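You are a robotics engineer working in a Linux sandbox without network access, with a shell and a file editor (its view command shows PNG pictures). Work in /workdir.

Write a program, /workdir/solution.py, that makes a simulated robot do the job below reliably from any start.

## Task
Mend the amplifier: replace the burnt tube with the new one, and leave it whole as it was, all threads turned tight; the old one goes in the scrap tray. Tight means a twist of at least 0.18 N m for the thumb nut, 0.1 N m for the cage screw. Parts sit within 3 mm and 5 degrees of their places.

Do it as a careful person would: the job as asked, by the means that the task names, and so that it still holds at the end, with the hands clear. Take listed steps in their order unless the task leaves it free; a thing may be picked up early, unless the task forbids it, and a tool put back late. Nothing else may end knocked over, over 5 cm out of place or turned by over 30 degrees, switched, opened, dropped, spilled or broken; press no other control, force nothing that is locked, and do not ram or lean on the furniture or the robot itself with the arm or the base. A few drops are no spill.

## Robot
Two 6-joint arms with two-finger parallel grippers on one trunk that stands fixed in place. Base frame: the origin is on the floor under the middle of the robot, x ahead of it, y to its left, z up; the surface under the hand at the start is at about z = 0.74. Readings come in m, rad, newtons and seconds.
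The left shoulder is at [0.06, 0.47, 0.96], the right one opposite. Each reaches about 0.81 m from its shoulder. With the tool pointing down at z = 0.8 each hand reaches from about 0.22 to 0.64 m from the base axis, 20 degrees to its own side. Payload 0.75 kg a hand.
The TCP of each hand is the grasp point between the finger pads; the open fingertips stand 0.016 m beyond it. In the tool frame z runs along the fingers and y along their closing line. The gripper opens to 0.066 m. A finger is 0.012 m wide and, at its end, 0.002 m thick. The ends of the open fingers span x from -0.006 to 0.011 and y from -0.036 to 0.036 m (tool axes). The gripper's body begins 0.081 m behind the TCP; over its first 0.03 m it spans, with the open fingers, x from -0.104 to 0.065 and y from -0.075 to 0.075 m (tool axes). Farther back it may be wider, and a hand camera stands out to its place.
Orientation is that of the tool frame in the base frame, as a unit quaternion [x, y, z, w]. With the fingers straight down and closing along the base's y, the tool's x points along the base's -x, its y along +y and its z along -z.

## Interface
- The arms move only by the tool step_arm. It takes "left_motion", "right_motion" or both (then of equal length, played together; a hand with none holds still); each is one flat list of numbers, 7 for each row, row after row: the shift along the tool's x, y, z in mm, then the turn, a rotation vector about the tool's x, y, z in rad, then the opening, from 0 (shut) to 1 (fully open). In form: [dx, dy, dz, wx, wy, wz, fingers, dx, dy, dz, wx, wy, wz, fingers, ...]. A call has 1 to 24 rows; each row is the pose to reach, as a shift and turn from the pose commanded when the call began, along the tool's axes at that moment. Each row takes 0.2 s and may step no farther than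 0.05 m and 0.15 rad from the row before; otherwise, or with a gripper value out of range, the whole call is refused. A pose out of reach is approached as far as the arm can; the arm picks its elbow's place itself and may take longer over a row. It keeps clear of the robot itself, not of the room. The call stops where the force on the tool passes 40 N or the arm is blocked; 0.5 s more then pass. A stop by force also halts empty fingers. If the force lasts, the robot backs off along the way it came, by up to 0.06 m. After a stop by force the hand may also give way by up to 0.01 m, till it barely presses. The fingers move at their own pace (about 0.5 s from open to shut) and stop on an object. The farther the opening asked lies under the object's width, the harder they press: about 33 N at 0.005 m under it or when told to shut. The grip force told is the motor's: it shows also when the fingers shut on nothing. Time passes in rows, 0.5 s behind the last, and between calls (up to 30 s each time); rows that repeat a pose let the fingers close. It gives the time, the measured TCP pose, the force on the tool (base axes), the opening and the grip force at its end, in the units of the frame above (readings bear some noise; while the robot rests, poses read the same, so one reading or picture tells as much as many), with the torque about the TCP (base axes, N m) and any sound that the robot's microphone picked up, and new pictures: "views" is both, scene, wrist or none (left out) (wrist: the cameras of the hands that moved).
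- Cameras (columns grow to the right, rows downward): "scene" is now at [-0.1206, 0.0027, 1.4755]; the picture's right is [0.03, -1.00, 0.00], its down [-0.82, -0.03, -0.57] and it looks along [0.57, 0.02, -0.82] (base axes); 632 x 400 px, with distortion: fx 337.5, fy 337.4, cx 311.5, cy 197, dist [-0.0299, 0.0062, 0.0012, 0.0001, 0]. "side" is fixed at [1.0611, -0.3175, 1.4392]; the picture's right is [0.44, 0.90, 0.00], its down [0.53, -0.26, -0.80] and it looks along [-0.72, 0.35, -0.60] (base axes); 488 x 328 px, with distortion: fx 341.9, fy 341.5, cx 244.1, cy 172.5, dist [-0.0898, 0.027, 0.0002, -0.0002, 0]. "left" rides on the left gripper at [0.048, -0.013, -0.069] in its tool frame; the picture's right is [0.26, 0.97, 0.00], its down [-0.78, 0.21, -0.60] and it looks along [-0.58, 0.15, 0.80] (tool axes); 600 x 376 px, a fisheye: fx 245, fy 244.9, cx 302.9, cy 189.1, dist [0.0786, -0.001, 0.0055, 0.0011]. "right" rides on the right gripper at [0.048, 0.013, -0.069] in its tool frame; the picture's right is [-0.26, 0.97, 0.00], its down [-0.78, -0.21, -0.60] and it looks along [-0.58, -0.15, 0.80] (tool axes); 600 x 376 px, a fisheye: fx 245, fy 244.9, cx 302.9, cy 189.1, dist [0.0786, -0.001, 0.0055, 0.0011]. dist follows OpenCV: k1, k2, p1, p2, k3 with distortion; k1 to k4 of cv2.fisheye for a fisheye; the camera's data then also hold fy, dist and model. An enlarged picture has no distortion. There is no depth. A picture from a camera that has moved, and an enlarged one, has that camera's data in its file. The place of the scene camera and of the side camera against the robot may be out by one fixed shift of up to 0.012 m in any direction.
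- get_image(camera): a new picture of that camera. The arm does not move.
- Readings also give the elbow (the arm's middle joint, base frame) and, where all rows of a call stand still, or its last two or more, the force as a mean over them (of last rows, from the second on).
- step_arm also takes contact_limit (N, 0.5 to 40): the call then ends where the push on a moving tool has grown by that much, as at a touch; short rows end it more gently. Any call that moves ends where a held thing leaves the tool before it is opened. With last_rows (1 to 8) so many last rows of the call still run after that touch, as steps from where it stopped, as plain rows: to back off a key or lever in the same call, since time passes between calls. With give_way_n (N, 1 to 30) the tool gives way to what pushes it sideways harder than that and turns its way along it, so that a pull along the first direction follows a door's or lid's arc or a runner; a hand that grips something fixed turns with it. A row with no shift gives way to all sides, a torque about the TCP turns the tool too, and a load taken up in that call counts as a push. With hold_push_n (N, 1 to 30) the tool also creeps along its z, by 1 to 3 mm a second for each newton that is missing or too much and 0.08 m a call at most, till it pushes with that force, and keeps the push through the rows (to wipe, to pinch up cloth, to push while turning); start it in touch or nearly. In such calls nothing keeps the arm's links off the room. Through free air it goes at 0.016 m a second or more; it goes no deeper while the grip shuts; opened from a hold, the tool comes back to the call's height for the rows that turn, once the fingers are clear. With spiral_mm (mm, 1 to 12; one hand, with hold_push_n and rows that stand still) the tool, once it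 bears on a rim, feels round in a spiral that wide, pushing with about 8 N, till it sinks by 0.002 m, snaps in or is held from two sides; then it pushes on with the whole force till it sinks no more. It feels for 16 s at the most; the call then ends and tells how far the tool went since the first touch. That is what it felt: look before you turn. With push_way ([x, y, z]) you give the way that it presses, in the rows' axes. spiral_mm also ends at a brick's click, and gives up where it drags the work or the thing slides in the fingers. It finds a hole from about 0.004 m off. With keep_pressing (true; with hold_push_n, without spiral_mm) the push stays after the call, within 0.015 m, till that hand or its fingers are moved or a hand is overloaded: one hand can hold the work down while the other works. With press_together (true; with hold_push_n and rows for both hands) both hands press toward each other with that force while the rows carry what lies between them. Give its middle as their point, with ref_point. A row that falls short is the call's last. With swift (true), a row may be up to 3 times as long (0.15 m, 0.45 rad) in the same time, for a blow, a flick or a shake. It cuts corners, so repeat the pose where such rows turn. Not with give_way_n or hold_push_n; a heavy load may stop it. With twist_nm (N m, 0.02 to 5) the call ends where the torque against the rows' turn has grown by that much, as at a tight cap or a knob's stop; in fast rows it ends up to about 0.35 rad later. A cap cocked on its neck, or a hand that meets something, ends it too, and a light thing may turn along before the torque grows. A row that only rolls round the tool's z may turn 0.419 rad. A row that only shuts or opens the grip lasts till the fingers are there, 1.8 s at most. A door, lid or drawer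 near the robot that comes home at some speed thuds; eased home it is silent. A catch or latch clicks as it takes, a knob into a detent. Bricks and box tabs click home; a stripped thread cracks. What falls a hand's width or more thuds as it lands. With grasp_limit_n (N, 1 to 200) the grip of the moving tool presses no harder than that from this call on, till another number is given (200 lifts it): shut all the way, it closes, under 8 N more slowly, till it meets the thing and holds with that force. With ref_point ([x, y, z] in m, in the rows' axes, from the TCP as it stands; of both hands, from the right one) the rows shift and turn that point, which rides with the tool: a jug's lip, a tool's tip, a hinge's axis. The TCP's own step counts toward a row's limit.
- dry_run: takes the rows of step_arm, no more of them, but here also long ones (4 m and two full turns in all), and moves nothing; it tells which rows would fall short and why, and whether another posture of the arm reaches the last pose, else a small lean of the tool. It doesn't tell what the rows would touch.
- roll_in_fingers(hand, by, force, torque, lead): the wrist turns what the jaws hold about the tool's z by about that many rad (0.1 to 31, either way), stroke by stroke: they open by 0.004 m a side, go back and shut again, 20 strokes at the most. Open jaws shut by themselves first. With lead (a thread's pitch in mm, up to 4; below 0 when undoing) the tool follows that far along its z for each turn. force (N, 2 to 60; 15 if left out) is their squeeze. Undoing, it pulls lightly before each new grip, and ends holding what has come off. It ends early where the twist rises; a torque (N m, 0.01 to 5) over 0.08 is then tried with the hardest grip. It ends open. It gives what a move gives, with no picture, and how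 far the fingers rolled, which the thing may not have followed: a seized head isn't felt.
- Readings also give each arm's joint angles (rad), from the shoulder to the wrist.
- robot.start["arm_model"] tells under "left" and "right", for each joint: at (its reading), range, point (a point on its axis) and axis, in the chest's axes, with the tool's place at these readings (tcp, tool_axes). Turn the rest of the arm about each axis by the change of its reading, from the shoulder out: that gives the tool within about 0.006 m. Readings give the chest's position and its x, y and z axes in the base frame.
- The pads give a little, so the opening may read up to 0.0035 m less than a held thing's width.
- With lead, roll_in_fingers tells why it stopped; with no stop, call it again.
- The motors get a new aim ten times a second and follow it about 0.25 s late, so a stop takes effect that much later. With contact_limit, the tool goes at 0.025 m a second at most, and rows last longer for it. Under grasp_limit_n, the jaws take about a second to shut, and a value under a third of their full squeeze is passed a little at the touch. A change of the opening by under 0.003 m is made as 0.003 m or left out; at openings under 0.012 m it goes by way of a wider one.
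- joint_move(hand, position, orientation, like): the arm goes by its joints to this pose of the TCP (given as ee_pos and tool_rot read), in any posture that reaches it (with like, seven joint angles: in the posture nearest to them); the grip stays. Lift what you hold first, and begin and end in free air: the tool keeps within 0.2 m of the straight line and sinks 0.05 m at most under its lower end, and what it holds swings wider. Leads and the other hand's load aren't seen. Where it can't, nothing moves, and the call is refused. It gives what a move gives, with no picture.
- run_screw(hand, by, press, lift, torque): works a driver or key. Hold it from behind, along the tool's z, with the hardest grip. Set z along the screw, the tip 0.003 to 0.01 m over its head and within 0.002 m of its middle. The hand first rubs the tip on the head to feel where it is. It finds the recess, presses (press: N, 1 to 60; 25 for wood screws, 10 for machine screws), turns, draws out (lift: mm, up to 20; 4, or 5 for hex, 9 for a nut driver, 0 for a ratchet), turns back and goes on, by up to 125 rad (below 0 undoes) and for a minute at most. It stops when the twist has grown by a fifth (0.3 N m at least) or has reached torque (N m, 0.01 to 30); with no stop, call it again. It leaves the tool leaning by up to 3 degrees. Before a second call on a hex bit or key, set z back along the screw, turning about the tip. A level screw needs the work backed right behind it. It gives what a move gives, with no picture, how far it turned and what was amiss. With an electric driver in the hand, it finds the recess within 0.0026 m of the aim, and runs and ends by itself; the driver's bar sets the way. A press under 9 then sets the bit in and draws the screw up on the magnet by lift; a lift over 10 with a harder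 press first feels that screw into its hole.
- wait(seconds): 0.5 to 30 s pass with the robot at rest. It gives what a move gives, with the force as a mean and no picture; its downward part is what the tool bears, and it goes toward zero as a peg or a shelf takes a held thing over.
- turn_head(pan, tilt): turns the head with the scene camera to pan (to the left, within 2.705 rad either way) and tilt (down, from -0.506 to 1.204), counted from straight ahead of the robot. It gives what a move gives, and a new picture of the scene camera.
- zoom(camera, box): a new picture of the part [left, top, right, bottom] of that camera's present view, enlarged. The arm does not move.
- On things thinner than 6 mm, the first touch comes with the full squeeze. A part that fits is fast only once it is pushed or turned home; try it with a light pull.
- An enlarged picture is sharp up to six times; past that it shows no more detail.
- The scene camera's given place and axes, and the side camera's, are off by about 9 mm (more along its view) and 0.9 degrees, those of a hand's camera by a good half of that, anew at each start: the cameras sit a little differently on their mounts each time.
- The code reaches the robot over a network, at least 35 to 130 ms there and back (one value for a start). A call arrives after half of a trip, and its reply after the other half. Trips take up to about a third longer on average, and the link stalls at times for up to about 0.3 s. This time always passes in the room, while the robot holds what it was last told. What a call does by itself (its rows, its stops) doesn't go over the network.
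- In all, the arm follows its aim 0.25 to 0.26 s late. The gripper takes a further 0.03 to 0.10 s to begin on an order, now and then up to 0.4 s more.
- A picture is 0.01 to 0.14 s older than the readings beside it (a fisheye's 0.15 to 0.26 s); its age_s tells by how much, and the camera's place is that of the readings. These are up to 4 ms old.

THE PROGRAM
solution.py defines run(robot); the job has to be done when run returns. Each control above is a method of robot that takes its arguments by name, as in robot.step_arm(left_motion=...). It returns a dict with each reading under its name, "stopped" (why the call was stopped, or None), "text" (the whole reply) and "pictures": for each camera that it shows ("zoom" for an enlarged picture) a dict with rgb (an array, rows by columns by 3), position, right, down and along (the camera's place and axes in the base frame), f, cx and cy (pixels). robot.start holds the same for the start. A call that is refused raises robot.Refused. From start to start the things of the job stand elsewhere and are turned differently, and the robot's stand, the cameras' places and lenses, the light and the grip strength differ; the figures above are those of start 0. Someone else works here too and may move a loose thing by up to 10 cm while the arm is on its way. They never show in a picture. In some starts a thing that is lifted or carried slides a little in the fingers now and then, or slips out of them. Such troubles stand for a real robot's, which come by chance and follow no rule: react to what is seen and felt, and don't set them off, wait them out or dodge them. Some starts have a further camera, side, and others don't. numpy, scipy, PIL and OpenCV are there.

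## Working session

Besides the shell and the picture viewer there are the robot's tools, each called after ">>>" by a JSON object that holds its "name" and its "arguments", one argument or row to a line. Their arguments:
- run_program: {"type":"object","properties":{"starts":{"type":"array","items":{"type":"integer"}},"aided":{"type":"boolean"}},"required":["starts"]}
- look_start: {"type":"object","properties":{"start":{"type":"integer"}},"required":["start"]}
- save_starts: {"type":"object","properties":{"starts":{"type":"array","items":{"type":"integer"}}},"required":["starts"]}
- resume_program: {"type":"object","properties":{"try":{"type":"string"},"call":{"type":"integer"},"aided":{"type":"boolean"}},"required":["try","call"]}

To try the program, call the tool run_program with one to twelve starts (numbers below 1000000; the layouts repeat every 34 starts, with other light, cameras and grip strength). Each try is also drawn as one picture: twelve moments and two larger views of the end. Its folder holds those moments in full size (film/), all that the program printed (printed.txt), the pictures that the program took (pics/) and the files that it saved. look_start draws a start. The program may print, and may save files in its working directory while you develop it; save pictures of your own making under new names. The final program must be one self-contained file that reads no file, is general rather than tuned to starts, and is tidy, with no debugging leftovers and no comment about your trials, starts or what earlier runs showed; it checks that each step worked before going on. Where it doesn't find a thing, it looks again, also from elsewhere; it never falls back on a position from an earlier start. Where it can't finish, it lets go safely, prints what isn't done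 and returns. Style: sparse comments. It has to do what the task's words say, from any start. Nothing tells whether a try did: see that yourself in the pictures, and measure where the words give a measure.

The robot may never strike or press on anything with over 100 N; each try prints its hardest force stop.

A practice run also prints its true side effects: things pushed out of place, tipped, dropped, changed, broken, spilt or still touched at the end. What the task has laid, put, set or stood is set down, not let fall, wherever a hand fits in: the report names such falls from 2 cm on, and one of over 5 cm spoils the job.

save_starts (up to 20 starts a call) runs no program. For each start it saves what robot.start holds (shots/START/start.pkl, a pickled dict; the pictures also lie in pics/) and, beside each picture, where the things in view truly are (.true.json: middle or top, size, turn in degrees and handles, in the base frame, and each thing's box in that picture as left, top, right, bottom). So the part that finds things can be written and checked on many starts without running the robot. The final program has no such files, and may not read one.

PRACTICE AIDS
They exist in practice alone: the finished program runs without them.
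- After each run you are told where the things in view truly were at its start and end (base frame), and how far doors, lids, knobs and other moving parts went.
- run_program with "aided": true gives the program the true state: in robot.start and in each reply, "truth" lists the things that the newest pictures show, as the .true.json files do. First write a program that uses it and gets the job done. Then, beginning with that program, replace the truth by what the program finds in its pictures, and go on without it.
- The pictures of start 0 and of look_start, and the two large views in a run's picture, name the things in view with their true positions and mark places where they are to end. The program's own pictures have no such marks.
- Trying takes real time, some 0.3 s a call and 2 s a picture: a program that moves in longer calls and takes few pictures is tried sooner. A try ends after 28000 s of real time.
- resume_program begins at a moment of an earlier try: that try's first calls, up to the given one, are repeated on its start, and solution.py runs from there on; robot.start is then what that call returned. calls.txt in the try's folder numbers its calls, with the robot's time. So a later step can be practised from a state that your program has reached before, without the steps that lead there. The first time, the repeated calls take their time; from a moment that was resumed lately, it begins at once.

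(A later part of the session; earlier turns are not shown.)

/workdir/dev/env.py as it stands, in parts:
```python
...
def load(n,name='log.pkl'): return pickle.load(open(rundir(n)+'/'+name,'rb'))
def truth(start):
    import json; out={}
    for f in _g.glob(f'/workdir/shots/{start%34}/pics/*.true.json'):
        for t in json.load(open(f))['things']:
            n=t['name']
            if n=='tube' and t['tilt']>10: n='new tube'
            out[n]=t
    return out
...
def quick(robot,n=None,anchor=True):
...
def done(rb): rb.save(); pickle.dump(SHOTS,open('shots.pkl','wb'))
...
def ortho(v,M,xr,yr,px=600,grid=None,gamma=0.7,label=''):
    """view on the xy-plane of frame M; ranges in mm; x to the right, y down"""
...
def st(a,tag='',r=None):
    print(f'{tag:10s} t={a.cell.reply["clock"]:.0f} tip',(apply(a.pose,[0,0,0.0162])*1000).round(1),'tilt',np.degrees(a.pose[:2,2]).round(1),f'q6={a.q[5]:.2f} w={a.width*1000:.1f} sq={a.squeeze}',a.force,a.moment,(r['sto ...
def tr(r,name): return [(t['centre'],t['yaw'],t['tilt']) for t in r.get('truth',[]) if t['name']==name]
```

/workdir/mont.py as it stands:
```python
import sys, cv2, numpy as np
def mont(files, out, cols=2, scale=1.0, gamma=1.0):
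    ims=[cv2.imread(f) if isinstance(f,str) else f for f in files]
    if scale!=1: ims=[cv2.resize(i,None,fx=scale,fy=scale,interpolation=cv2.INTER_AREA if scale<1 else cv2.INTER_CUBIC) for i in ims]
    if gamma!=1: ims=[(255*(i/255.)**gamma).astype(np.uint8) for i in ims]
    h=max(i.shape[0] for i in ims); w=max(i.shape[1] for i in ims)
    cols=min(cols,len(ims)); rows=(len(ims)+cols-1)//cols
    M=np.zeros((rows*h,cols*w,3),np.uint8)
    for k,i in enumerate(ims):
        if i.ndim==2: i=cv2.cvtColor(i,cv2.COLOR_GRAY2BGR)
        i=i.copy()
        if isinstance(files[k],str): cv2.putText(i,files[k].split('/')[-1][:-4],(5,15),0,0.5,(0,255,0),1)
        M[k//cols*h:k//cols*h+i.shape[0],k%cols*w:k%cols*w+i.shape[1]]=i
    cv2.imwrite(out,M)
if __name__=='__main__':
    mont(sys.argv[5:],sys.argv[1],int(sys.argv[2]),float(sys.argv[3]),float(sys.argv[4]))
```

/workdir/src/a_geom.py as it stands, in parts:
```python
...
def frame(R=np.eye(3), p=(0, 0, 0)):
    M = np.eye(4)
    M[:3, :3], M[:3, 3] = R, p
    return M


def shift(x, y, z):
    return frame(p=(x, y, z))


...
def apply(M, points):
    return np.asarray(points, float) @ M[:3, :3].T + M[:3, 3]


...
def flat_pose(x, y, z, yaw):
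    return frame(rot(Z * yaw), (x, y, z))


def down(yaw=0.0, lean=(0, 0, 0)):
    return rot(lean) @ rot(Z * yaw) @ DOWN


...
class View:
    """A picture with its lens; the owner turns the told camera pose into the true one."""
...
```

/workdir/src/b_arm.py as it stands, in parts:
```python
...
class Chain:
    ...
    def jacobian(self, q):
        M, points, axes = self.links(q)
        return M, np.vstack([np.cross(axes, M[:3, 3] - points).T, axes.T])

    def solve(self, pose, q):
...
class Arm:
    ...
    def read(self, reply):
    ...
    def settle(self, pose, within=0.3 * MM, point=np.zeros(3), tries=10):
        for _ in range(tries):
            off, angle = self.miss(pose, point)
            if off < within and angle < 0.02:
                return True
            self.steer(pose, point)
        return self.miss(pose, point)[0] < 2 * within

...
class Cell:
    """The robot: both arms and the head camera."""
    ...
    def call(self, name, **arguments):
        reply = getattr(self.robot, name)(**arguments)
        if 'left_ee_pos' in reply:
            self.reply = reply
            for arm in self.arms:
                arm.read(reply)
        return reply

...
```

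View /workdir/v/a.png

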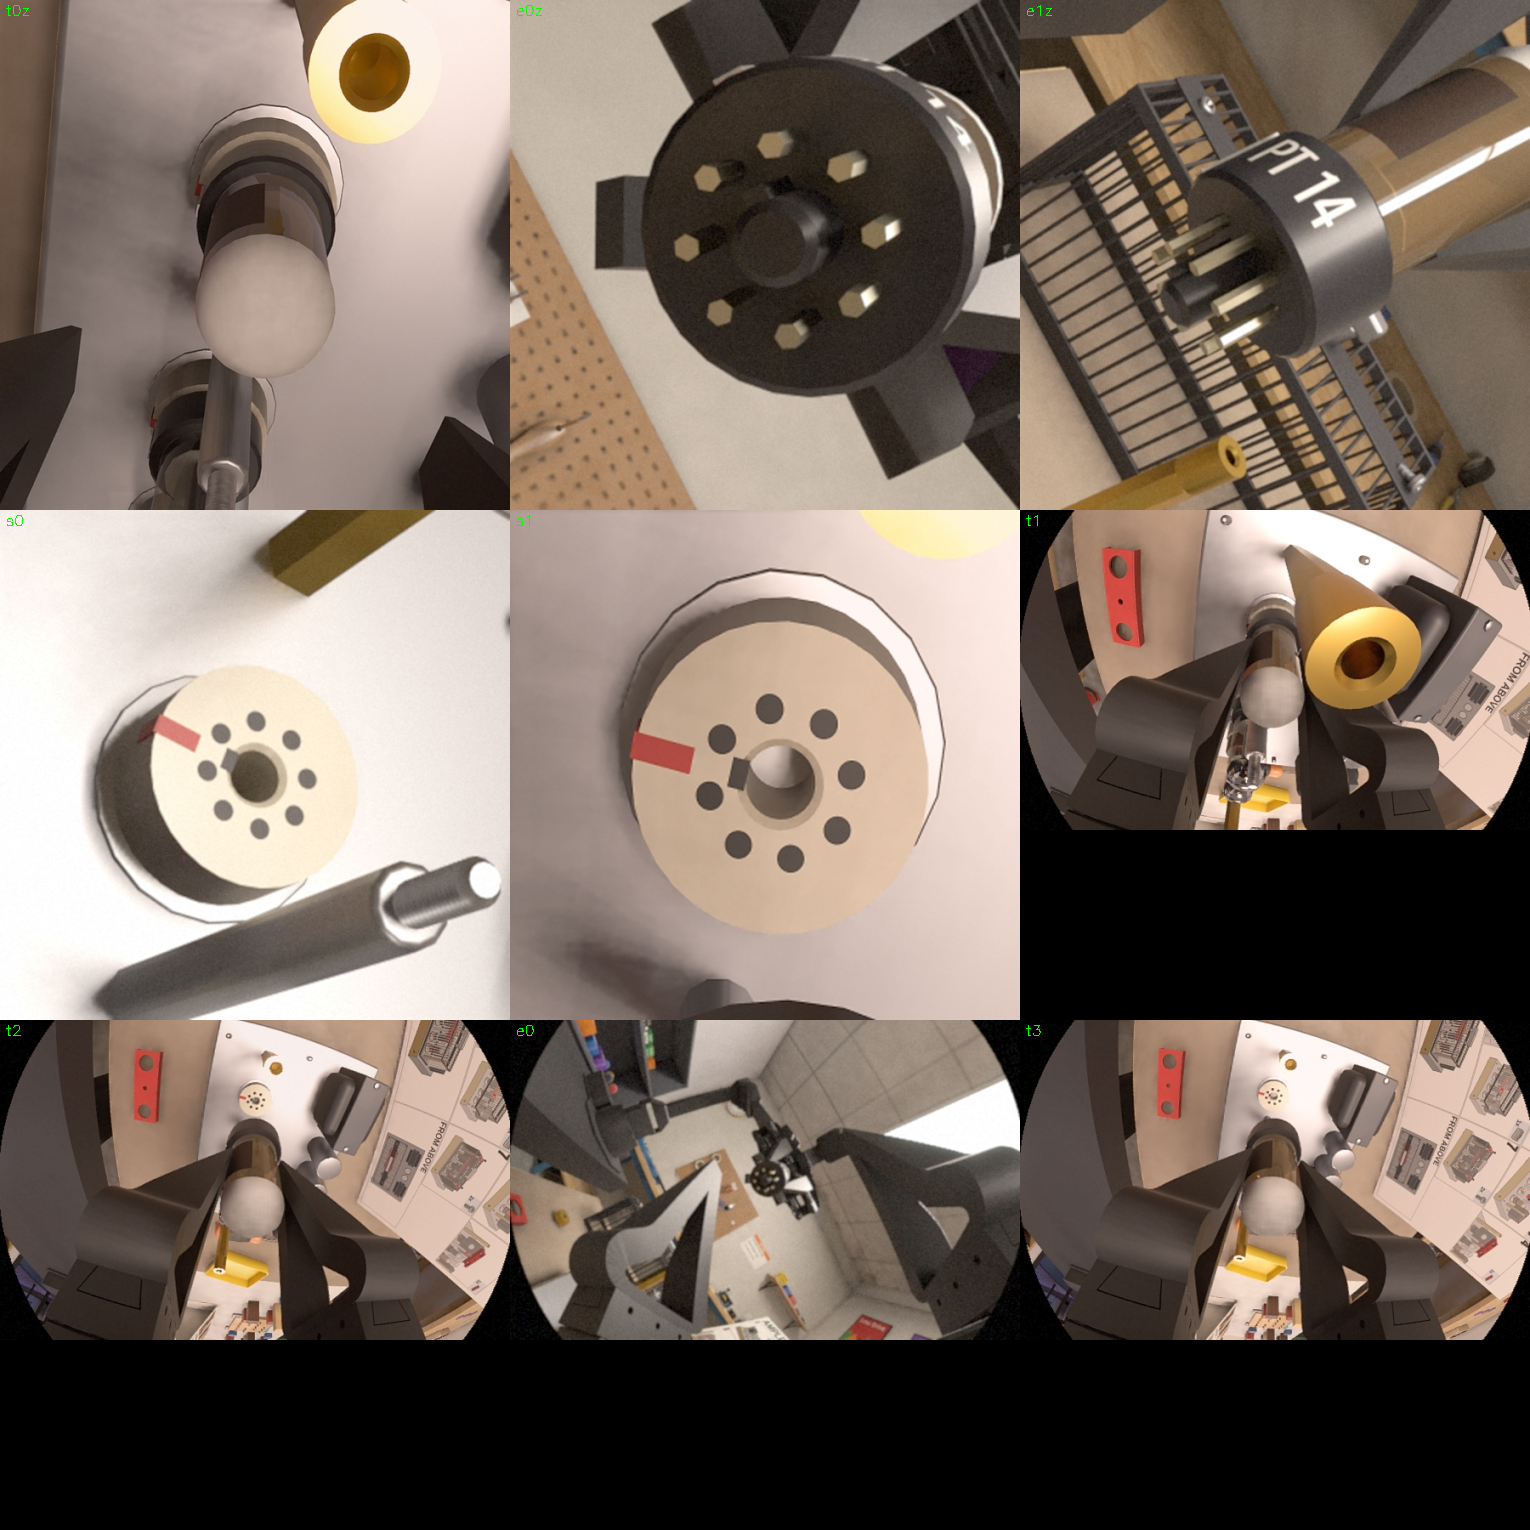

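```bash
cd /workdir; cat > solution.py <<'EOF'
exec(open('/workdir/dev/env.py').read())
P=np.array([0.0,0.0,0.0162])
def tip(p,yaw): return frame(down(yaw),p)@shift(*-P)
def run(robot):
    rb,cell=quick(robot); L,R=cell.arms
    try:
        y=-np.pi/2; T=np.array([0.4079,0.1702,0.8446]); cell.call('get_image',camera='left')
        for dyaw,off in ((40,(0,0)),(20,(0,0)),(10,(0,0)),(0,(2,0)),(0,(0,3.5))):
            print('== case',dyaw,off); Q=T+np.r_[off,0]*MM; a=y+np.radians(dyaw)
            L.go(tip(Q+Z*0.02,a),0.02); L.settle(tip(Q+Z*0.018,a),0.5*MM,P,5); st(L,'above')
            for h in (0.012,0.007,0.002,-0.003,-0.008,-0.014):
                r=L.go(tip(Q+Z*h,a)); st(L,f'h{h}',r); print('      ',tr(r,'burnt tube'))
            for h in (0.0,0.008,0.016): r=L.go(tip(Q+Z*h,a)); st(L,f'up{h}',r)
    finally: done(rb)
EOF
```

```text
(no output)
```

>>> {"name": "resume_program", "arguments": {
  "try": "022_start0",
  "call": 355,
  "aided": true
}}

```text
start 0: the program ran to its end; ended at 550 s after 65 calls; force stops 0; side effects: pa tube burnt is still touched; picture: runs/023_start0/film.png
truly, at the start (base frame, m): tube retainer bar middle [0.409, 0.134, 0.879], turned -90.0 degrees; tube cage middle [0.409, 0.11, 0.873], turned -90.0 degrees; rectifier tube middle [0.409, 0.044, 0.838], turned -90.0 degrees; tube middle [0.409, 0.098, 0.842], turned -90.0 degrees; tube middle [0.317, -0.064, 0.755], turned 11.0 degrees; thumb nut middle [0.409, 0.134, 0.893], turned -90.0 degrees; cage screw middle [0.409, 0.218, 0.916], turned -90.0 degrees; cage screw middle [0.409, 0.002, 0.916], turned -90.0 degrees; burnt tube middle [0.409, 0.17, 0.842], turned -90.0 degrees; scrap top [0.47, -0.274, 0.744], turned -108.0 degrees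; tube power amplifier middle [0.445, 0.11, 0.829], turned -90.0 degrees; cross screwdriver middle [0.497, -0.129, 0.755], turned -6.0 degrees; scrap tray middle [0.47, -0.274, 0.756], turned -108.0 degrees
truly, at the end (base frame, m): tube retainer bar middle [0.252, 0.141, 0.746], turned -90.0 degrees; tube cage middle [0.382, 0.45, 0.817], turned 0.0 degrees; rectifier tube middle [0.409, 0.044, 0.838], turned -90.0 degrees; tube middle [0.409, 0.098, 0.842], turned -90.0 degrees; tube middle [0.317, -0.064, 0.755], turned 11.0 degrees; thumb nut middle [0.26, 0.292, 0.748], turned 124.0 degrees; cage screw middle [0.275, 0.45, 0.86], turned 152.0 degrees; burnt tube middle [0.409, 0.174, 0.86], turned -90.0 degrees; scrap top [0.47, -0.274, 0.744], turned -108.0 degrees; tube power amplifier middle [0.445, 0.11, 0.829], turned -90.0 degrees; leaflet middle [0.702, 0.244, 0.873], turned -76.0 degrees; cross screwdriver middle [0.497, -0.129, 0.755], turned -6.0 degrees; scrap tray middle [0.47, -0.274, 0.756], turned -108.0 degrees
     t=534 tip [409.4 169.9 847. ] tilt [-0.1  0. ] q6=-0.87 w=24.8 sq=32.5 [ 0.4 -1.9  5.9] [0.28 0.19 0.01]  
       [([0.41, 0.17, 0.847], -91.0, 2)]
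h-0.003    t=535 tip [409.4 169.6 842.8] tilt [ 0.  -0.2] q6=-0.86 w=24.8 sq=33.3 [ 3.5 -5.   9.3] [ 0.33  0.27 -0.02]  
       [([0.41, 0.17, 0.843], -91.0, 1)]
h-0.008    t=536 tip [409.5 169.5 842.4] tilt [ 0.1 -0.3] q6=-0.86 w=24.8 sq=32.9 [ 0.7 -3.1 14.8] [ 0.44  0.46 -0.02]  
       [([0.41, 0.17, 0.843], -91.0, 1)]
h-0.014    t=537 tip [408.5 169.5 841.1] tilt [ 0.1 -0.5] q6=-0.86 w=24.4 sq=33.7 [-1.9 -1.7 22.8] [ 0.56  0.6  -0.09]  heard: snap
       [([0.409, 0.17, 0.842], -91.0, 0)]
up0.0      t=538 tip [408.1 169.6 841.3] tilt [-0.4  0.1] q6=-0.86 w=24.4 sq=33.0 [-14.7  10.4  -3.7] [-0.4  -0.55 -0.04]  
up0.008    t=538 tip [408.4 170.1 847.7] tilt [-0.4  0.1] q6=-0.86 w=24.4 sq=32.5 [-0.5 -2.6 -9.1] [-0.29 -0.18 -0.02]  heard: pop
up0.016    t=539 tip [409.4 170.8 857.2] tilt [-0.2  0.1] q6=-0.86 w=24.4 sq=32.1 [ 0.5 -0.5 -8. ] [-0.23 -0.17  0.06]  
== case 0 (0, 3.5)
above      t=544 tip [407.9 174.7 861.3] tilt [-0.1  0.2] q6=-0.86 w=24.4 sq=33.0 [ 2.9 -1.2 -3.8] [-0.04 -0.07 -0.03]  
h0.012     t=544 tip [407.9 174.2 857.9] tilt [ 0.1 -0. ] q6=-0.86 w=24.4 sq=33.0 [ 2.  -1.2  5.4] [0.16 0.23 0.05]  
       [([0.409, 0.175, 0.859], -91.0, 1)]
h0.007     t=545 tip [408.4 173.3 855.1] tilt [ 0.3 -0.1] q6=-0.86 w=24.4 sq=33.0 [ 8.2 -5.5 12.9] [0.35 0.5  0.08]  
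       [([0.409, 0.174, 0.856], -91.0, 1)]
h0.002     t=546 tip [409.9 172.1 855.1] tilt [ 0.7 -0.5] q6=-0.86 w=24.4 sq=33.0 [ 5.2 -5.6 18.3] [0.46 0.51 0.08]  
       [([0.411, 0.173, 0.856], -91.0, 1)]
h-0.003    t=547 tip [411.  170.8 854.6] tilt [ 1.1 -1.1] q6=-0.87 w=24.4 sq=32.9 [ 4.3 -5.7 21.4] [0.44 0.41 0.02]  
       [([0.412, 0.171, 0.856], -91.0, 1)]
h-0.008    t=547 tip [411.8 170.  854.4] tilt [ 1.4 -1.4] q6=-0.87 w=24.4 sq=32.7 [ 3.6 -2.5 25.2] [0.34 0.52 0.06]  
       [([0.412, 0.171, 0.856], -91.0, 1)]
h-0.014    t=548 tip [412.7 167.  854. ] tilt [ 2. -2.] q6=-0.87 w=24.8 sq=33.0 [ 2.4 -2.8 30.6] [ 0.46  0.59 -0.07]  
       [([0.413, 0.168, 0.856], -90.0, 4)]
up0.0      t=549 tip [410.3 169.8 854. ] tilt [ 1.2 -0.9] q6=-0.86 w=24.4 sq=33.3 [-7.   5.3 10.5] [-0.37 -0.2   0.04]  
up0.008    t=550 tip [407.6 172.8 854. ] tilt [ 0.2 -0.1] q6=-0.86 w=24.4 sq=33.2 [-12.3   9.7   1.8] [-0.23 -0.21  0.  ]  
up0.016    t=550 tip [408.  173.6 858. ] tilt [-0.1  0.2] q6=-0.87 w=24.4 sq=32.7 [ 3.7 -5.2 -7.5] [ 0.01 -0.06  0.02]
```

```bash
cd /workdir; cat runs/023_start0/printed.txt | sed 's/tilt \[[^]]*\]//; s/q6=[^ ]* //; s/sq=[^ ]* //' | awk '/^      /{printf "%s",$0; next}{printf "\n%s",$0}' | tr -s ' ' | cut -c1-200
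```

```text
== case 40 (0, 0)
above t=503 tip [407.7 170.1 862.3] w=24.4 [ 5.4 -3.1 2.7] [ 0.17 0.23 -0.02] 
h0.012 t=504 tip [407.5 170.2 856. ] w=24.4 [-7.8 7.1 0.1] [-0.11 -0.12 -0.02] [([0.409, 0.17, 0.853], -50.0, 0)]
h0.007 t=505 tip [408.8 169.3 855.8] w=24.4 [ 0.5 -1. 12.4] [-0.01 0.14 -0.01] [([0.409, 0.169, 0.853], -50.0, 1)]
h0.002 t=506 tip [409.3 168.8 855.8] w=24.4 [ 3.4 -3.6 17.5] [0.32 0.49 0.03] [([0.41, 0.169, 0.853], -50.0, 1)]
h-0.003 t=507 tip [411.5 166.8 855.4] w=24.4 [ 5.6 -3.5 19.7] [ 0.31 0.49 -0.04] [([0.412, 0.167, 0.853], -49.0, 5)]
h-0.008 t=508 tip [413.3 165.4 854.9] w=24.8 [ 3.4 -5.2 23.2] [0.27 0.52 0. ] [([0.413, 0.166, 0.853], -48.0, 8)]
h-0.014 t=508 tip [415.9 162.7 854. ] w=24.8 [ 7.9 -5.9 28.5] [0.06 0.51 0. ] [([0.415, 0.164, 0.853], -46.0, 12)]
up0.0 t=509 tip [413.2 164.7 854.6] w=24.8 [ 5.4 -6.4 12.7] [-0.51 -0.3 0.08] 
up0.008 t=510 tip [410. 168.3 854.8] w=24.4 [-8.2 6.9 -0.3] [-0.52 -0.33 0.06] 
up0.016 t=511 tip [407.3 170.6 857.2] w=24.4 [ 1.1 -1.5 -8.9] [-0.19 -0.28 -0.01] 
== case 20 (0, 0)
above t=513 tip [407.9 170.2 862.4] w=24.4 [-5. 3.9 -4.3] [ 0.1 -0.06 -0.01] 
h0.012 t=513 tip [409. 170. 858.4] w=24.4 [ 3.1 -0.4 5.6] [0.08 0.28 0.01] [([0.41, 0.17, 0.857], -68.0, 2)]
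h0.007 t=514 tip [408.5 169.3 854.5] w=24.4 [-1.5 1.5 7.5] [-0.16 -0.04 -0.01] [([0.409, 0.169, 0.853], -68.0, 1)]
h0.002 t=515 tip [408.7 169.3 854.4] w=24.4 [-1.1 -0.9 16. ] [0.34 0.57 0. ] [([0.409, 0.169, 0.853], -68.0, 1)]
h-0.003 t=516 tip [410. 167.1 853.9] w=24.8 [ 1. -2. 19.7] [ 0.39 0.56 -0.02] [([0.411, 0.168, 0.853], -67.0, 4)]
h-0.008 t=516 tip [411. 165.5 853.8] w=24.8 [ 4.1 -3.9 24.8] [ 0.13 0.82 -0.02] [([0.412, 0.166, 0.853], -66.0, 7)]
h-0.014 t=517 tip [412.9 163.1 853.1] w=24.8 [ 1.4 -3.7 30.9] [ 0.22 0.84 -0.09] [([0.413, 0.164, 0.853], -65.0, 10)]
up0.0 t=518 tip [410.8 165.6 853.3] w=24.8 [-3.8 2.4 10.1] [-0.52 -0.23 0.08] 
up0.008 t=519 tip [409.2 168. 853.8] w=24.4 [-9.5 6.1 0.2] [-0.44 -0.33 0.08] 
up0.016 t=520 tip [407. 170.4 857.2] w=24.4 [ 6.5 -5.4 -5.2] [ 0.18 0.12 -0.01] 
== case 10 (0, 0)
above t=524 tip [407.8 170.4 862.5] w=24.4 [ 5.1 -6. -0.1] [ 0.01 0.06 -0.03] 
h0.012 t=524 tip [408.4 170.8 858.5] w=24.4 [ 2.1 -1.4 4.3] [ 0.17 0.3 -0.02] [([0.409, 0.171, 0.858], -77.0, 3)]
h0.007 t=525 tip [408.7 169. 855.1] w=24.4 [ 2.1 -3.2 4.4] [ 0.19 0.21 -0.01] [([0.41, 0.169, 0.855], -77.0, 3)]
h0.002 t=526 tip [409. 168.4 852.3] w=24.4 [ 0.1 -2.1 12.1] [ 0.29 0.31 -0.04] [([0.41, 0.168, 0.852], -77.0, 3)]
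h-0.003 t=527 tip [409.2 168.2 851.9] w=24.4 [ 0.6 -1.3 19.5] [ 0.33 0.7 -0.08] [([0.41, 0.168, 0.852], -78.0, 3)]
h-0.008 t=528 tip [409.8 167. 851.4] w=24.8 [ 3.2 -3. 25.3] [ 0.35 0.9 -0.14] [([0.41, 0.168, 0.852], -78.0, 4)]
h-0.014 t=528 tip [411.4 165.5 850.3] w=25.2 [ 2.8 -4. 30.3] [ 0.49 0.82 -0.3 ] [([0.411, 0.167, 0.851], -79.0, 6)]
up0.0 t=529 tip [409.2 169.1 846.6] w=24.8 [-10.9 8.2 0.7] [-0.36 -0.29 -0.05] 
up0.008 t=530 tip [408.8 169.4 849.7] w=24.8 [ 3.6 -2.7 -9.1] [-0.26 -0.42 0.02] 
up0.016 t=530 tip [407. 171.3 856.3] w=24.8 [ 0.2 -1.3 -8.9] [-0.18 -0.3 -0.01] 
== case 0 (2, 0)
above t=532 tip [409.8 170.4 862.7] w=24.8 [ 3.7 -3.7 -1.5] [0.22 0.18 0. ] 
h0.012 t=533 tip [409.5 170.4 857.5] w=24.8 [ 3.4 -2.5 3.1] [ 0.17 0.24 -0.02] [([0.411, 0.171, 0.858], -90.0, 1)]
h0.007 t=534 tip [409.4 169.9 852.4] w=24.8 [ 2.1 -0.6 5.4] [ 0.11 0.24 -0.01] [([0.41, 0.17, 0.853], -91.0, 1)]
h0.002 t=534 tip [409.4 169.9 847. ] w=24.8 [ 0.4 -1.9 5.9] [0.28 0.19 0.01] [([0.41, 0.17, 0.847], -91.0, 2)]
h-0.003 t=535 tip [409.4 169.6 842.8] w=24.8 [ 3.5 -5. 9.3] [ 0.33 0.27 -0.02] [([0.41, 0.17, 0.843], -91.0, 1)]
h-0.008 t=536 tip [409.5 169.5 842.4] w=24.8 [ 0.7 -3.1 14.8] [ 0.44 0.46 -0.02] [([0.41, 0.17, 0.843], -91.0, 1)]
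h-0.014 t=537 tip [408.5 169.5 841.1] w=24.4 [-1.9 -1.7 22.8] [ 0.56 0.6 -0.09] heard: snap [([0.409, 0.17, 0.842], -91.0, 0)]
up0.0 t=538 tip [408.1 169.6 841.3] w=24.4 [-14.7 10.4 -3.7] [-0.4 -0.55 -0.04] 
up0.008 t=538 tip [408.4 170.1 847.7] w=24.4 [-0.5 -2.6 -9.1] [-0.29 -0.18 -0.02] heard: pop
up0.016 t=539 tip [409.4 170.8 857.2] w=24.4 [ 0.5 -0.5 -8. ] [-0.23 -0.17 0.06] 
== case 0 (0, 3.5)
above t=544 tip [407.9 174.7 861.3] w=24.4 [ 2.9 -1.2 -3.8] [-0.04 -0.07 -0.03] 
h0.012 t=544 tip [407.9 174.2 857.9] w=24.4 [ 2. -1.2 5.4] [0.16 0.23 0.05] [([0.409, 0.175, 0.859], -91.0, 1)]
h0.007 t=545 tip [408.4 173.3 855.1] w=24.4 [ 8.2 -5.5 12.9] [0.35 0.5 0.08] [([0.409, 0.174, 0.856], -91.0, 1)]
h0.002 t=546 tip [409.9 172.1 855.1] w=24.4 [ 5.2 -5.6 18.3] [0.46 0.51 0.08] [([0.411, 0.173, 0.856], -91.0, 1)]
h-0.003 t=547 tip [411. 170.8 854.6] w=24.4 [ 4.3 -5.7 21.4] [0.44 0.41 0.02] [([0.412, 0.171, 0.856], -91.0, 1)]
h-0.008 t=547 tip [411.8 170. 854.4] w=24.4 [ 3.6 -2.5 25.2] [0.34 0.52 0.06] [([0.412, 0.171, 0.856], -91.0, 1)]
h-0.014 t=548 tip [412.7 167. 854. ] w=24.8 [ 2.4 -2.8 30.6] [ 0.46 0.59 -0.07] [([0.413, 0.168, 0.856], -90.0, 4)]
up0.0 t=549 tip [410.3 169.8 854. ] w=24.4 [-7. 5.3 10.5] [-0.37 -0.2 0.04] 
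up0.008 t=550 tip [407.6 172.8 854. ] w=24.4 [-12.3 9.7 1.8] [-0.23 -0.21 0. ] 
up0.016 t=550 tip [408. 173.6 858. ] w=24.4 [ 3.7 -5.2 -7.5] [ 0.01 -0.06 0.02] 
```

```bash
cd /workdir; cat > dev/aimchk.py <<'EOF'
exec(open('/workdir/dev/env.py').read())
def chk(n,side,lo,hi,startno=0):
    log=load(n)
    class RB: pass
    rb=RB(); rb.start=pickle.load(open(f'shots/{startno}/start.pkl','rb')); cell=Cell(rb); R=cell.right if side=='right' else cell.left
    R.errors=pickle.load(open(f'dev/cal/{startno}.pkl','rb'))[side=='right']
    for i,(n,k,r) in enumerate(log[:hi]):
        if n=='joint_move' and k['hand']==side: A=frame(Rotation.from_quat(k['orientation']).as_matrix(),k['position']); aim=np.array(k['like'])[JOINTS]
        if side+'_motion' not in k: continue
        rows=np.array(k[side+'_motion']).reshape(-1,7)
        for row in rows: B=A@frame(rot(row[3:6]),row[:3]*MM); aim=R.chain.solve(B,aim)
        A=B; R.read(r); M,J=R.chain.jacobian(R.q+R.errors[:6]); tau=-J.T@np.r_[R.force,R.moment]
        if i>=lo: print(i,len(rows),'bend %.2f'%(R.q[2]-R.chain.straight),'d',((aim-R.q-R.sag(R.q))*1000).round(1),'tau/K',(tau/STIFFNESS*1000).round(1),'tau',tau.round(2),R.force)
if __name__=='__main__':
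    chk(15,'right',3,15); print(); chk(23,'left',3,24)
EOF
python dev/aimchk.py
```

```text
3 24 bend 0.91 d [  2.8  21.3 -11.8   1.7   3.5  -7.3] tau/K [  0.2 -15.  -25.3  -5.1 -72.5  -4.6] tau [ 0.01 -1.88 -5.57 -0.1  -3.99 -0.05] [-12.  -14.9  -5.4]
4 10 bend 0.27 d [ 2.2 16.4 -3.1  2.8 -0.  -1.3] tau/K [10.9 18.2  9.9 14.4 24.3 -2.5] tau [ 0.56  2.27  2.18  0.29  1.34 -0.02] [5.4 5.8 4.9]
5 2 bend 0.31 d [  1.6  33.8 -23.3  -0.5  13.4  -2. ] tau/K [-10.  -27.6 -25.4  -4.1 -92.8  -3.2] tau [-0.52 -3.45 -5.59 -0.08 -5.1  -0.03] [-16.5 -20.8  -5.8]
6 1 bend 0.28 d [ -1.   32.2 -22.4  -5.   13.7  -1. ] tau/K [-11.8   9.9  -3.  -13.2 -34.9   0.4] tau [-0.61  1.24 -0.66 -0.26 -1.92  0.  ] [-5.7 -6.   2.9]
7 2 bend 0.25 d [ 1.6  7.9 13.  -0.4 -8.  -1.7] tau/K [11.   7.2  1.   4.2 -6.9  5.9] tau [ 0.57  0.9   0.23  0.08 -0.38  0.06] [ 0.1 -1.7  1.8]
8 1 bend 0.30 d [ 1.3  1.2  2.4  4.9 -3.5 -1.8] tau/K [11.4  3.8  4.7 14.9 19.5 -2.3] tau [ 0.59  0.47  1.04  0.3   1.07 -0.02] [4.3 4.2 0.8]
9 1 bend 0.28 d [-1.4  1.4 -8.8  3.8  5.6 -1.1] tau/K [-5.2 19.5 18.8  1.5 72.2  1.9] tau [-0.27  2.44  4.14  0.03  3.97  0.02] [12.2 17.3  4.1]
10 1 bend 0.31 d [-1.5  5.8 -0.3 -1.6 -3.1 -0.3] tau/K [ -5.8 -24.8 -20.5  -7.9 -70.7  -3.4] tau [-0.3  -3.1  -4.5  -0.16 -3.89 -0.03] [-12.8 -16.4  -5.1]
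11 1 bend 0.30 d [ -1.4  23.1 -23.8  -1.6  12.6  -0.4] tau/K [ -6.7 -24.6 -21.8 -13.  -79.5  -2. ] tau [-0.35 -3.07 -4.8  -0.26 -4.37 -0.02] [-13.9 -17.8  -4.8]
12 1 bend 0.27 d [ -1.   26.3 -14.3  -2.    5.3  -0.6] tau/K [-13.4 -23.8 -24.5 -13.7 -98.3  -0.3] tau [-0.7  -2.98 -5.38 -0.27 -5.41 -0.  ] [-17.5 -21.7  -4.6]
13 1 bend 0.30 d [ 1.7 10.6 -9.7 -2.4  9.3 -0.9] tau/K [ 8.8 18.  12.6  6.3 40.4 -0.2] tau [ 0.46  2.26  2.77  0.13  2.22 -0.  ] [7.1 8.3 3.4]
14 1 bend 0.30 d [  1.   11.3 -10.3  -1.5   9.4  -0.2] tau/K [-5.8  3.3  1.2 -9.6  2.5  3.3] tau [-0.3   0.41  0.25 -0.19  0.14  0.03] [-0.7 -0.2  0.3]

4 6 bend 1.35 d [ 2.1 21.1 -1.7  2.5  3.3  4.4] tau/K [11.8 19.2  8.  20.3  0.6  8. ] tau [0.61 2.4  1.76 0.41 0.03 0.08] [2.2 0.1 5.6]
5 1 bend 1.35 d [ 1.8  2.6  8.8  2.3 -8.1  4.2] tau/K [10.  11.6 11.1 10.1 17.1  1.9] tau [0.52 1.45 2.44 0.2  0.94 0.02] [ 5.4 -3.1  2.7]
6 1 bend 1.35 d [-0.4 15.6 -1.9  0.3 -0.7 -2.3] tau/K [  2.1  -5.7 -14.9   2.8 -35.3   2.1] tau [ 0.11 -0.72 -3.28  0.06 -1.94  0.02] [-7.8  7.1  0.1]
7 1 bend 1.36 d [-1.6 23.6  8.2 -2.7 -4.1 -0.6] tau/K [-4.  45.6 16.4 -8.2  2.3  0.9] tau [-0.21  5.7   3.62 -0.16  0.13  0.01] [ 0.5 -1.  12.4]
8 1 bend 1.36 d [ -1.2  31.4  13.5  -3.1 -13.4   4.5] tau/K [-3.9 63.4 26.5 -8.9  8.1 -3.2] tau [-0.2   7.92  5.82 -0.18  0.44 -0.03] [ 3.4 -3.6 17.5]
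9 1 bend 1.36 d [ -0.8  38.7  17.9  -2.4 -10.2   2.5] tau/K [ 8.2 73.1 31.9  5.8 15.2  3.7] tau [0.43 9.14 7.01 0.12 0.83 0.04] [ 5.6 -3.5 19.7]
10 1 bend 1.36 d [-1.6 46.5 21.3 -3.3 -9.6  4. ] tau/K [-15.4  86.1  35.7 -21.6  14.5  -0.6] tau [-0.8  10.77  7.85 -0.43  0.8  -0.01] [ 3.4 -5.2 23.2]
11 1 bend 1.36 d [-0.8 56.2 23.1 -3.5 -1.3  1.6] tau/K [  6.3 110.6  49.3  -7.4  33.9  -1.8] tau [ 0.33 13.83 10.85 -0.15  1.87 -0.02] [ 7.9 -5.9 28.5]
12 1 bend 1.36 d [-2.5 36.1  7.9 -4.9 25.5 -3.7] tau/K [-10.2  57.7  31.1 -22.3  42.2  -8.7] tau [-0.53  7.22  6.83 -0.45  2.32 -0.09] [ 5.4 -6.4 12.7]
13 1 bend 1.35 d [-2.  16.3  0.5 -2.8  4.7 -2. ] tau/K [  0.   -4.  -13.7 -10.4 -28.2  -6. ] tau [ 0.   -0.5  -3.02 -0.21 -1.55 -0.06] [-8.2  6.9 -0.3]
14 1 bend 1.35 d [ -1.  -21.5  -8.9  -2.5   6.3   1.8] tau/K [ -3.9 -28.7  -6.7  -1.8  12.9   1. ] tau [-0.2  -3.59 -1.48 -0.04  0.71  0.01] [ 1.1 -1.5 -8.9]
15 3 bend 1.34 d [  0.  -22.1  -7.4   1.    1.9  -7.1] tau/K [  0.3 -27.1  -7.6   7.5   8.6   8.8] tau [ 0.01 -3.39 -1.68  0.15  0.47  0.09] [ 0.7 -0.3 -8.2]
16 1 bend 1.34 d [ 2.5 -6.2 -7.8 -1.2  2.6  5. ] tau/K [ -2.9 -20.1 -14.7   2.9 -23.3   1. ] tau [-0.15 -2.51 -3.24  0.06 -1.28  0.01] [-5.   3.9 -4.3]
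17 1 bend 1.35 d [ 2.2 15.4  7.3  0.6 -1.4  1.6] tau/K [15.4 20.3  9.6  9.9  4.8 -1. ] tau [ 0.8   2.53  2.12  0.2   0.26 -0.01] [ 3.1 -0.4  5.6]
18 1 bend 1.36 d [-0.  23.4  3.7  5.6  2.6 -5.6] tau/K [ 1.2 27.2  6.7 -2.5 -5.   0.9] tau [ 0.06  3.4   1.48 -0.05 -0.27  0.01] [-1.5  1.5  7.5]
19 1 bend 1.36 d [ -4.2  30.4   9.9   5.7 -10.5  -5.9] tau/K [-12.4  53.5  16.4 -17.3 -12.2   0.1] tau [-0.64  6.69  3.62 -0.35 -0.67  0.  ] [-1.1 -0.9 16. ]
20 1 bend 1.36 d [ -3.9  37.8  14.    1.  -10.   -0. ] tau/K [ -8.   68.9  24.6 -10.6  -3.3   1.8] tau [-0.42  8.62  5.41 -0.21 -0.18  0.02] [ 1.  -2.  19.7]
21 1 bend 1.36 d [ -3.4  46.4  17.3  -7.1 -11.5   2.4] tau/K [ -2.7  90.5  36.4 -22.8  10.6   0.2] tau [-0.14 11.31  8.01 -0.46  0.58  0.  ] [ 4.1 -3.9 24.8]
22 1 bend 1.37 d [-5.1 55.9 20.4 -6.3 -8.5 -0.2] tau/K [-18.6 111.7  40.9 -32.8   3.8   6.9] tau [-0.96 13.96  8.99 -0.66  0.21  0.07] [ 1.4 -3.7 30.9]
23 1 bend 1.36 d [-5.6 33.6  3.8 -2.5 16.1 -5.9] tau/K [ -4.5  38.4   8.3 -18.6  -5.6  -8.7] tau [-0.23  4.8   1.83 -0.37 -0.31 -0.09] [-3.8  2.4 10.1]
```

```bash
cd /workdir; cat > dev/lay.py <<'EOF'
exec(open('/workdir/dev/env.py').read())
ims=[]
for n in range(34):
    T=truth(n); s=pickle.load(open(f'shots/{n}/start.pkl','rb')); v=View(s['pictures']['scene'])
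    M=frame(np.array([[0,-1,0],[-1,0,0],[0,0,-1.]]),[0,0,0.745])
    im=ortho(v,M,(-700,560),(-720,-130),px=500,gamma=0.7,label=str(n))
    k=500/1260; P=lambda p:(int((-p[1]*1000+700)*k),int((-p[0]*1000+720)*k))
    t=T.get('new tube')
    if t: cv2.circle(im,P(t['centre']),14,(0,255,0),1)
    ims.append(im)
    a=T['tube cage']; A=flat_pose(*a['centre'][:2],0,np.radians(a['yaw']))
    print(n,t and (t['centre'],t['yaw'],t['tilt'],(apply(inv(A),t['centre'])*1000).round()[:2]),'tray',T['scrap tray']['centre'][:2],T['scrap tray']['yaw'])
mont(ims[:18],'v/a.png',3); mont(ims[18:],'v/b.png',3)
EOF
python dev/lay.py
```

```text
0 ([0.317, -0.064, 0.755], 11.0, 94, array([174., -92.])) tray [0.47, -0.274] -108.0
1 ([0.321, -0.388, 0.755], -48.0, 94, array([348., -38.])) tray [0.442, -0.354] -88.0Traceback (most recent call last):
  File "/workdir/dev/lay.py", line 12, in <module>
    print(n,t and (t['centre'],t['yaw'],t['tilt'],(apply(inv(A),t['centre'])*1000).round()[:2]),'tray',T['scrap tray']['centre'][:2],T['scrap tray']['yaw'])
                                                                                                       ~^^^^^^^^^^^^^^
KeyError: 'scrap tray'
```

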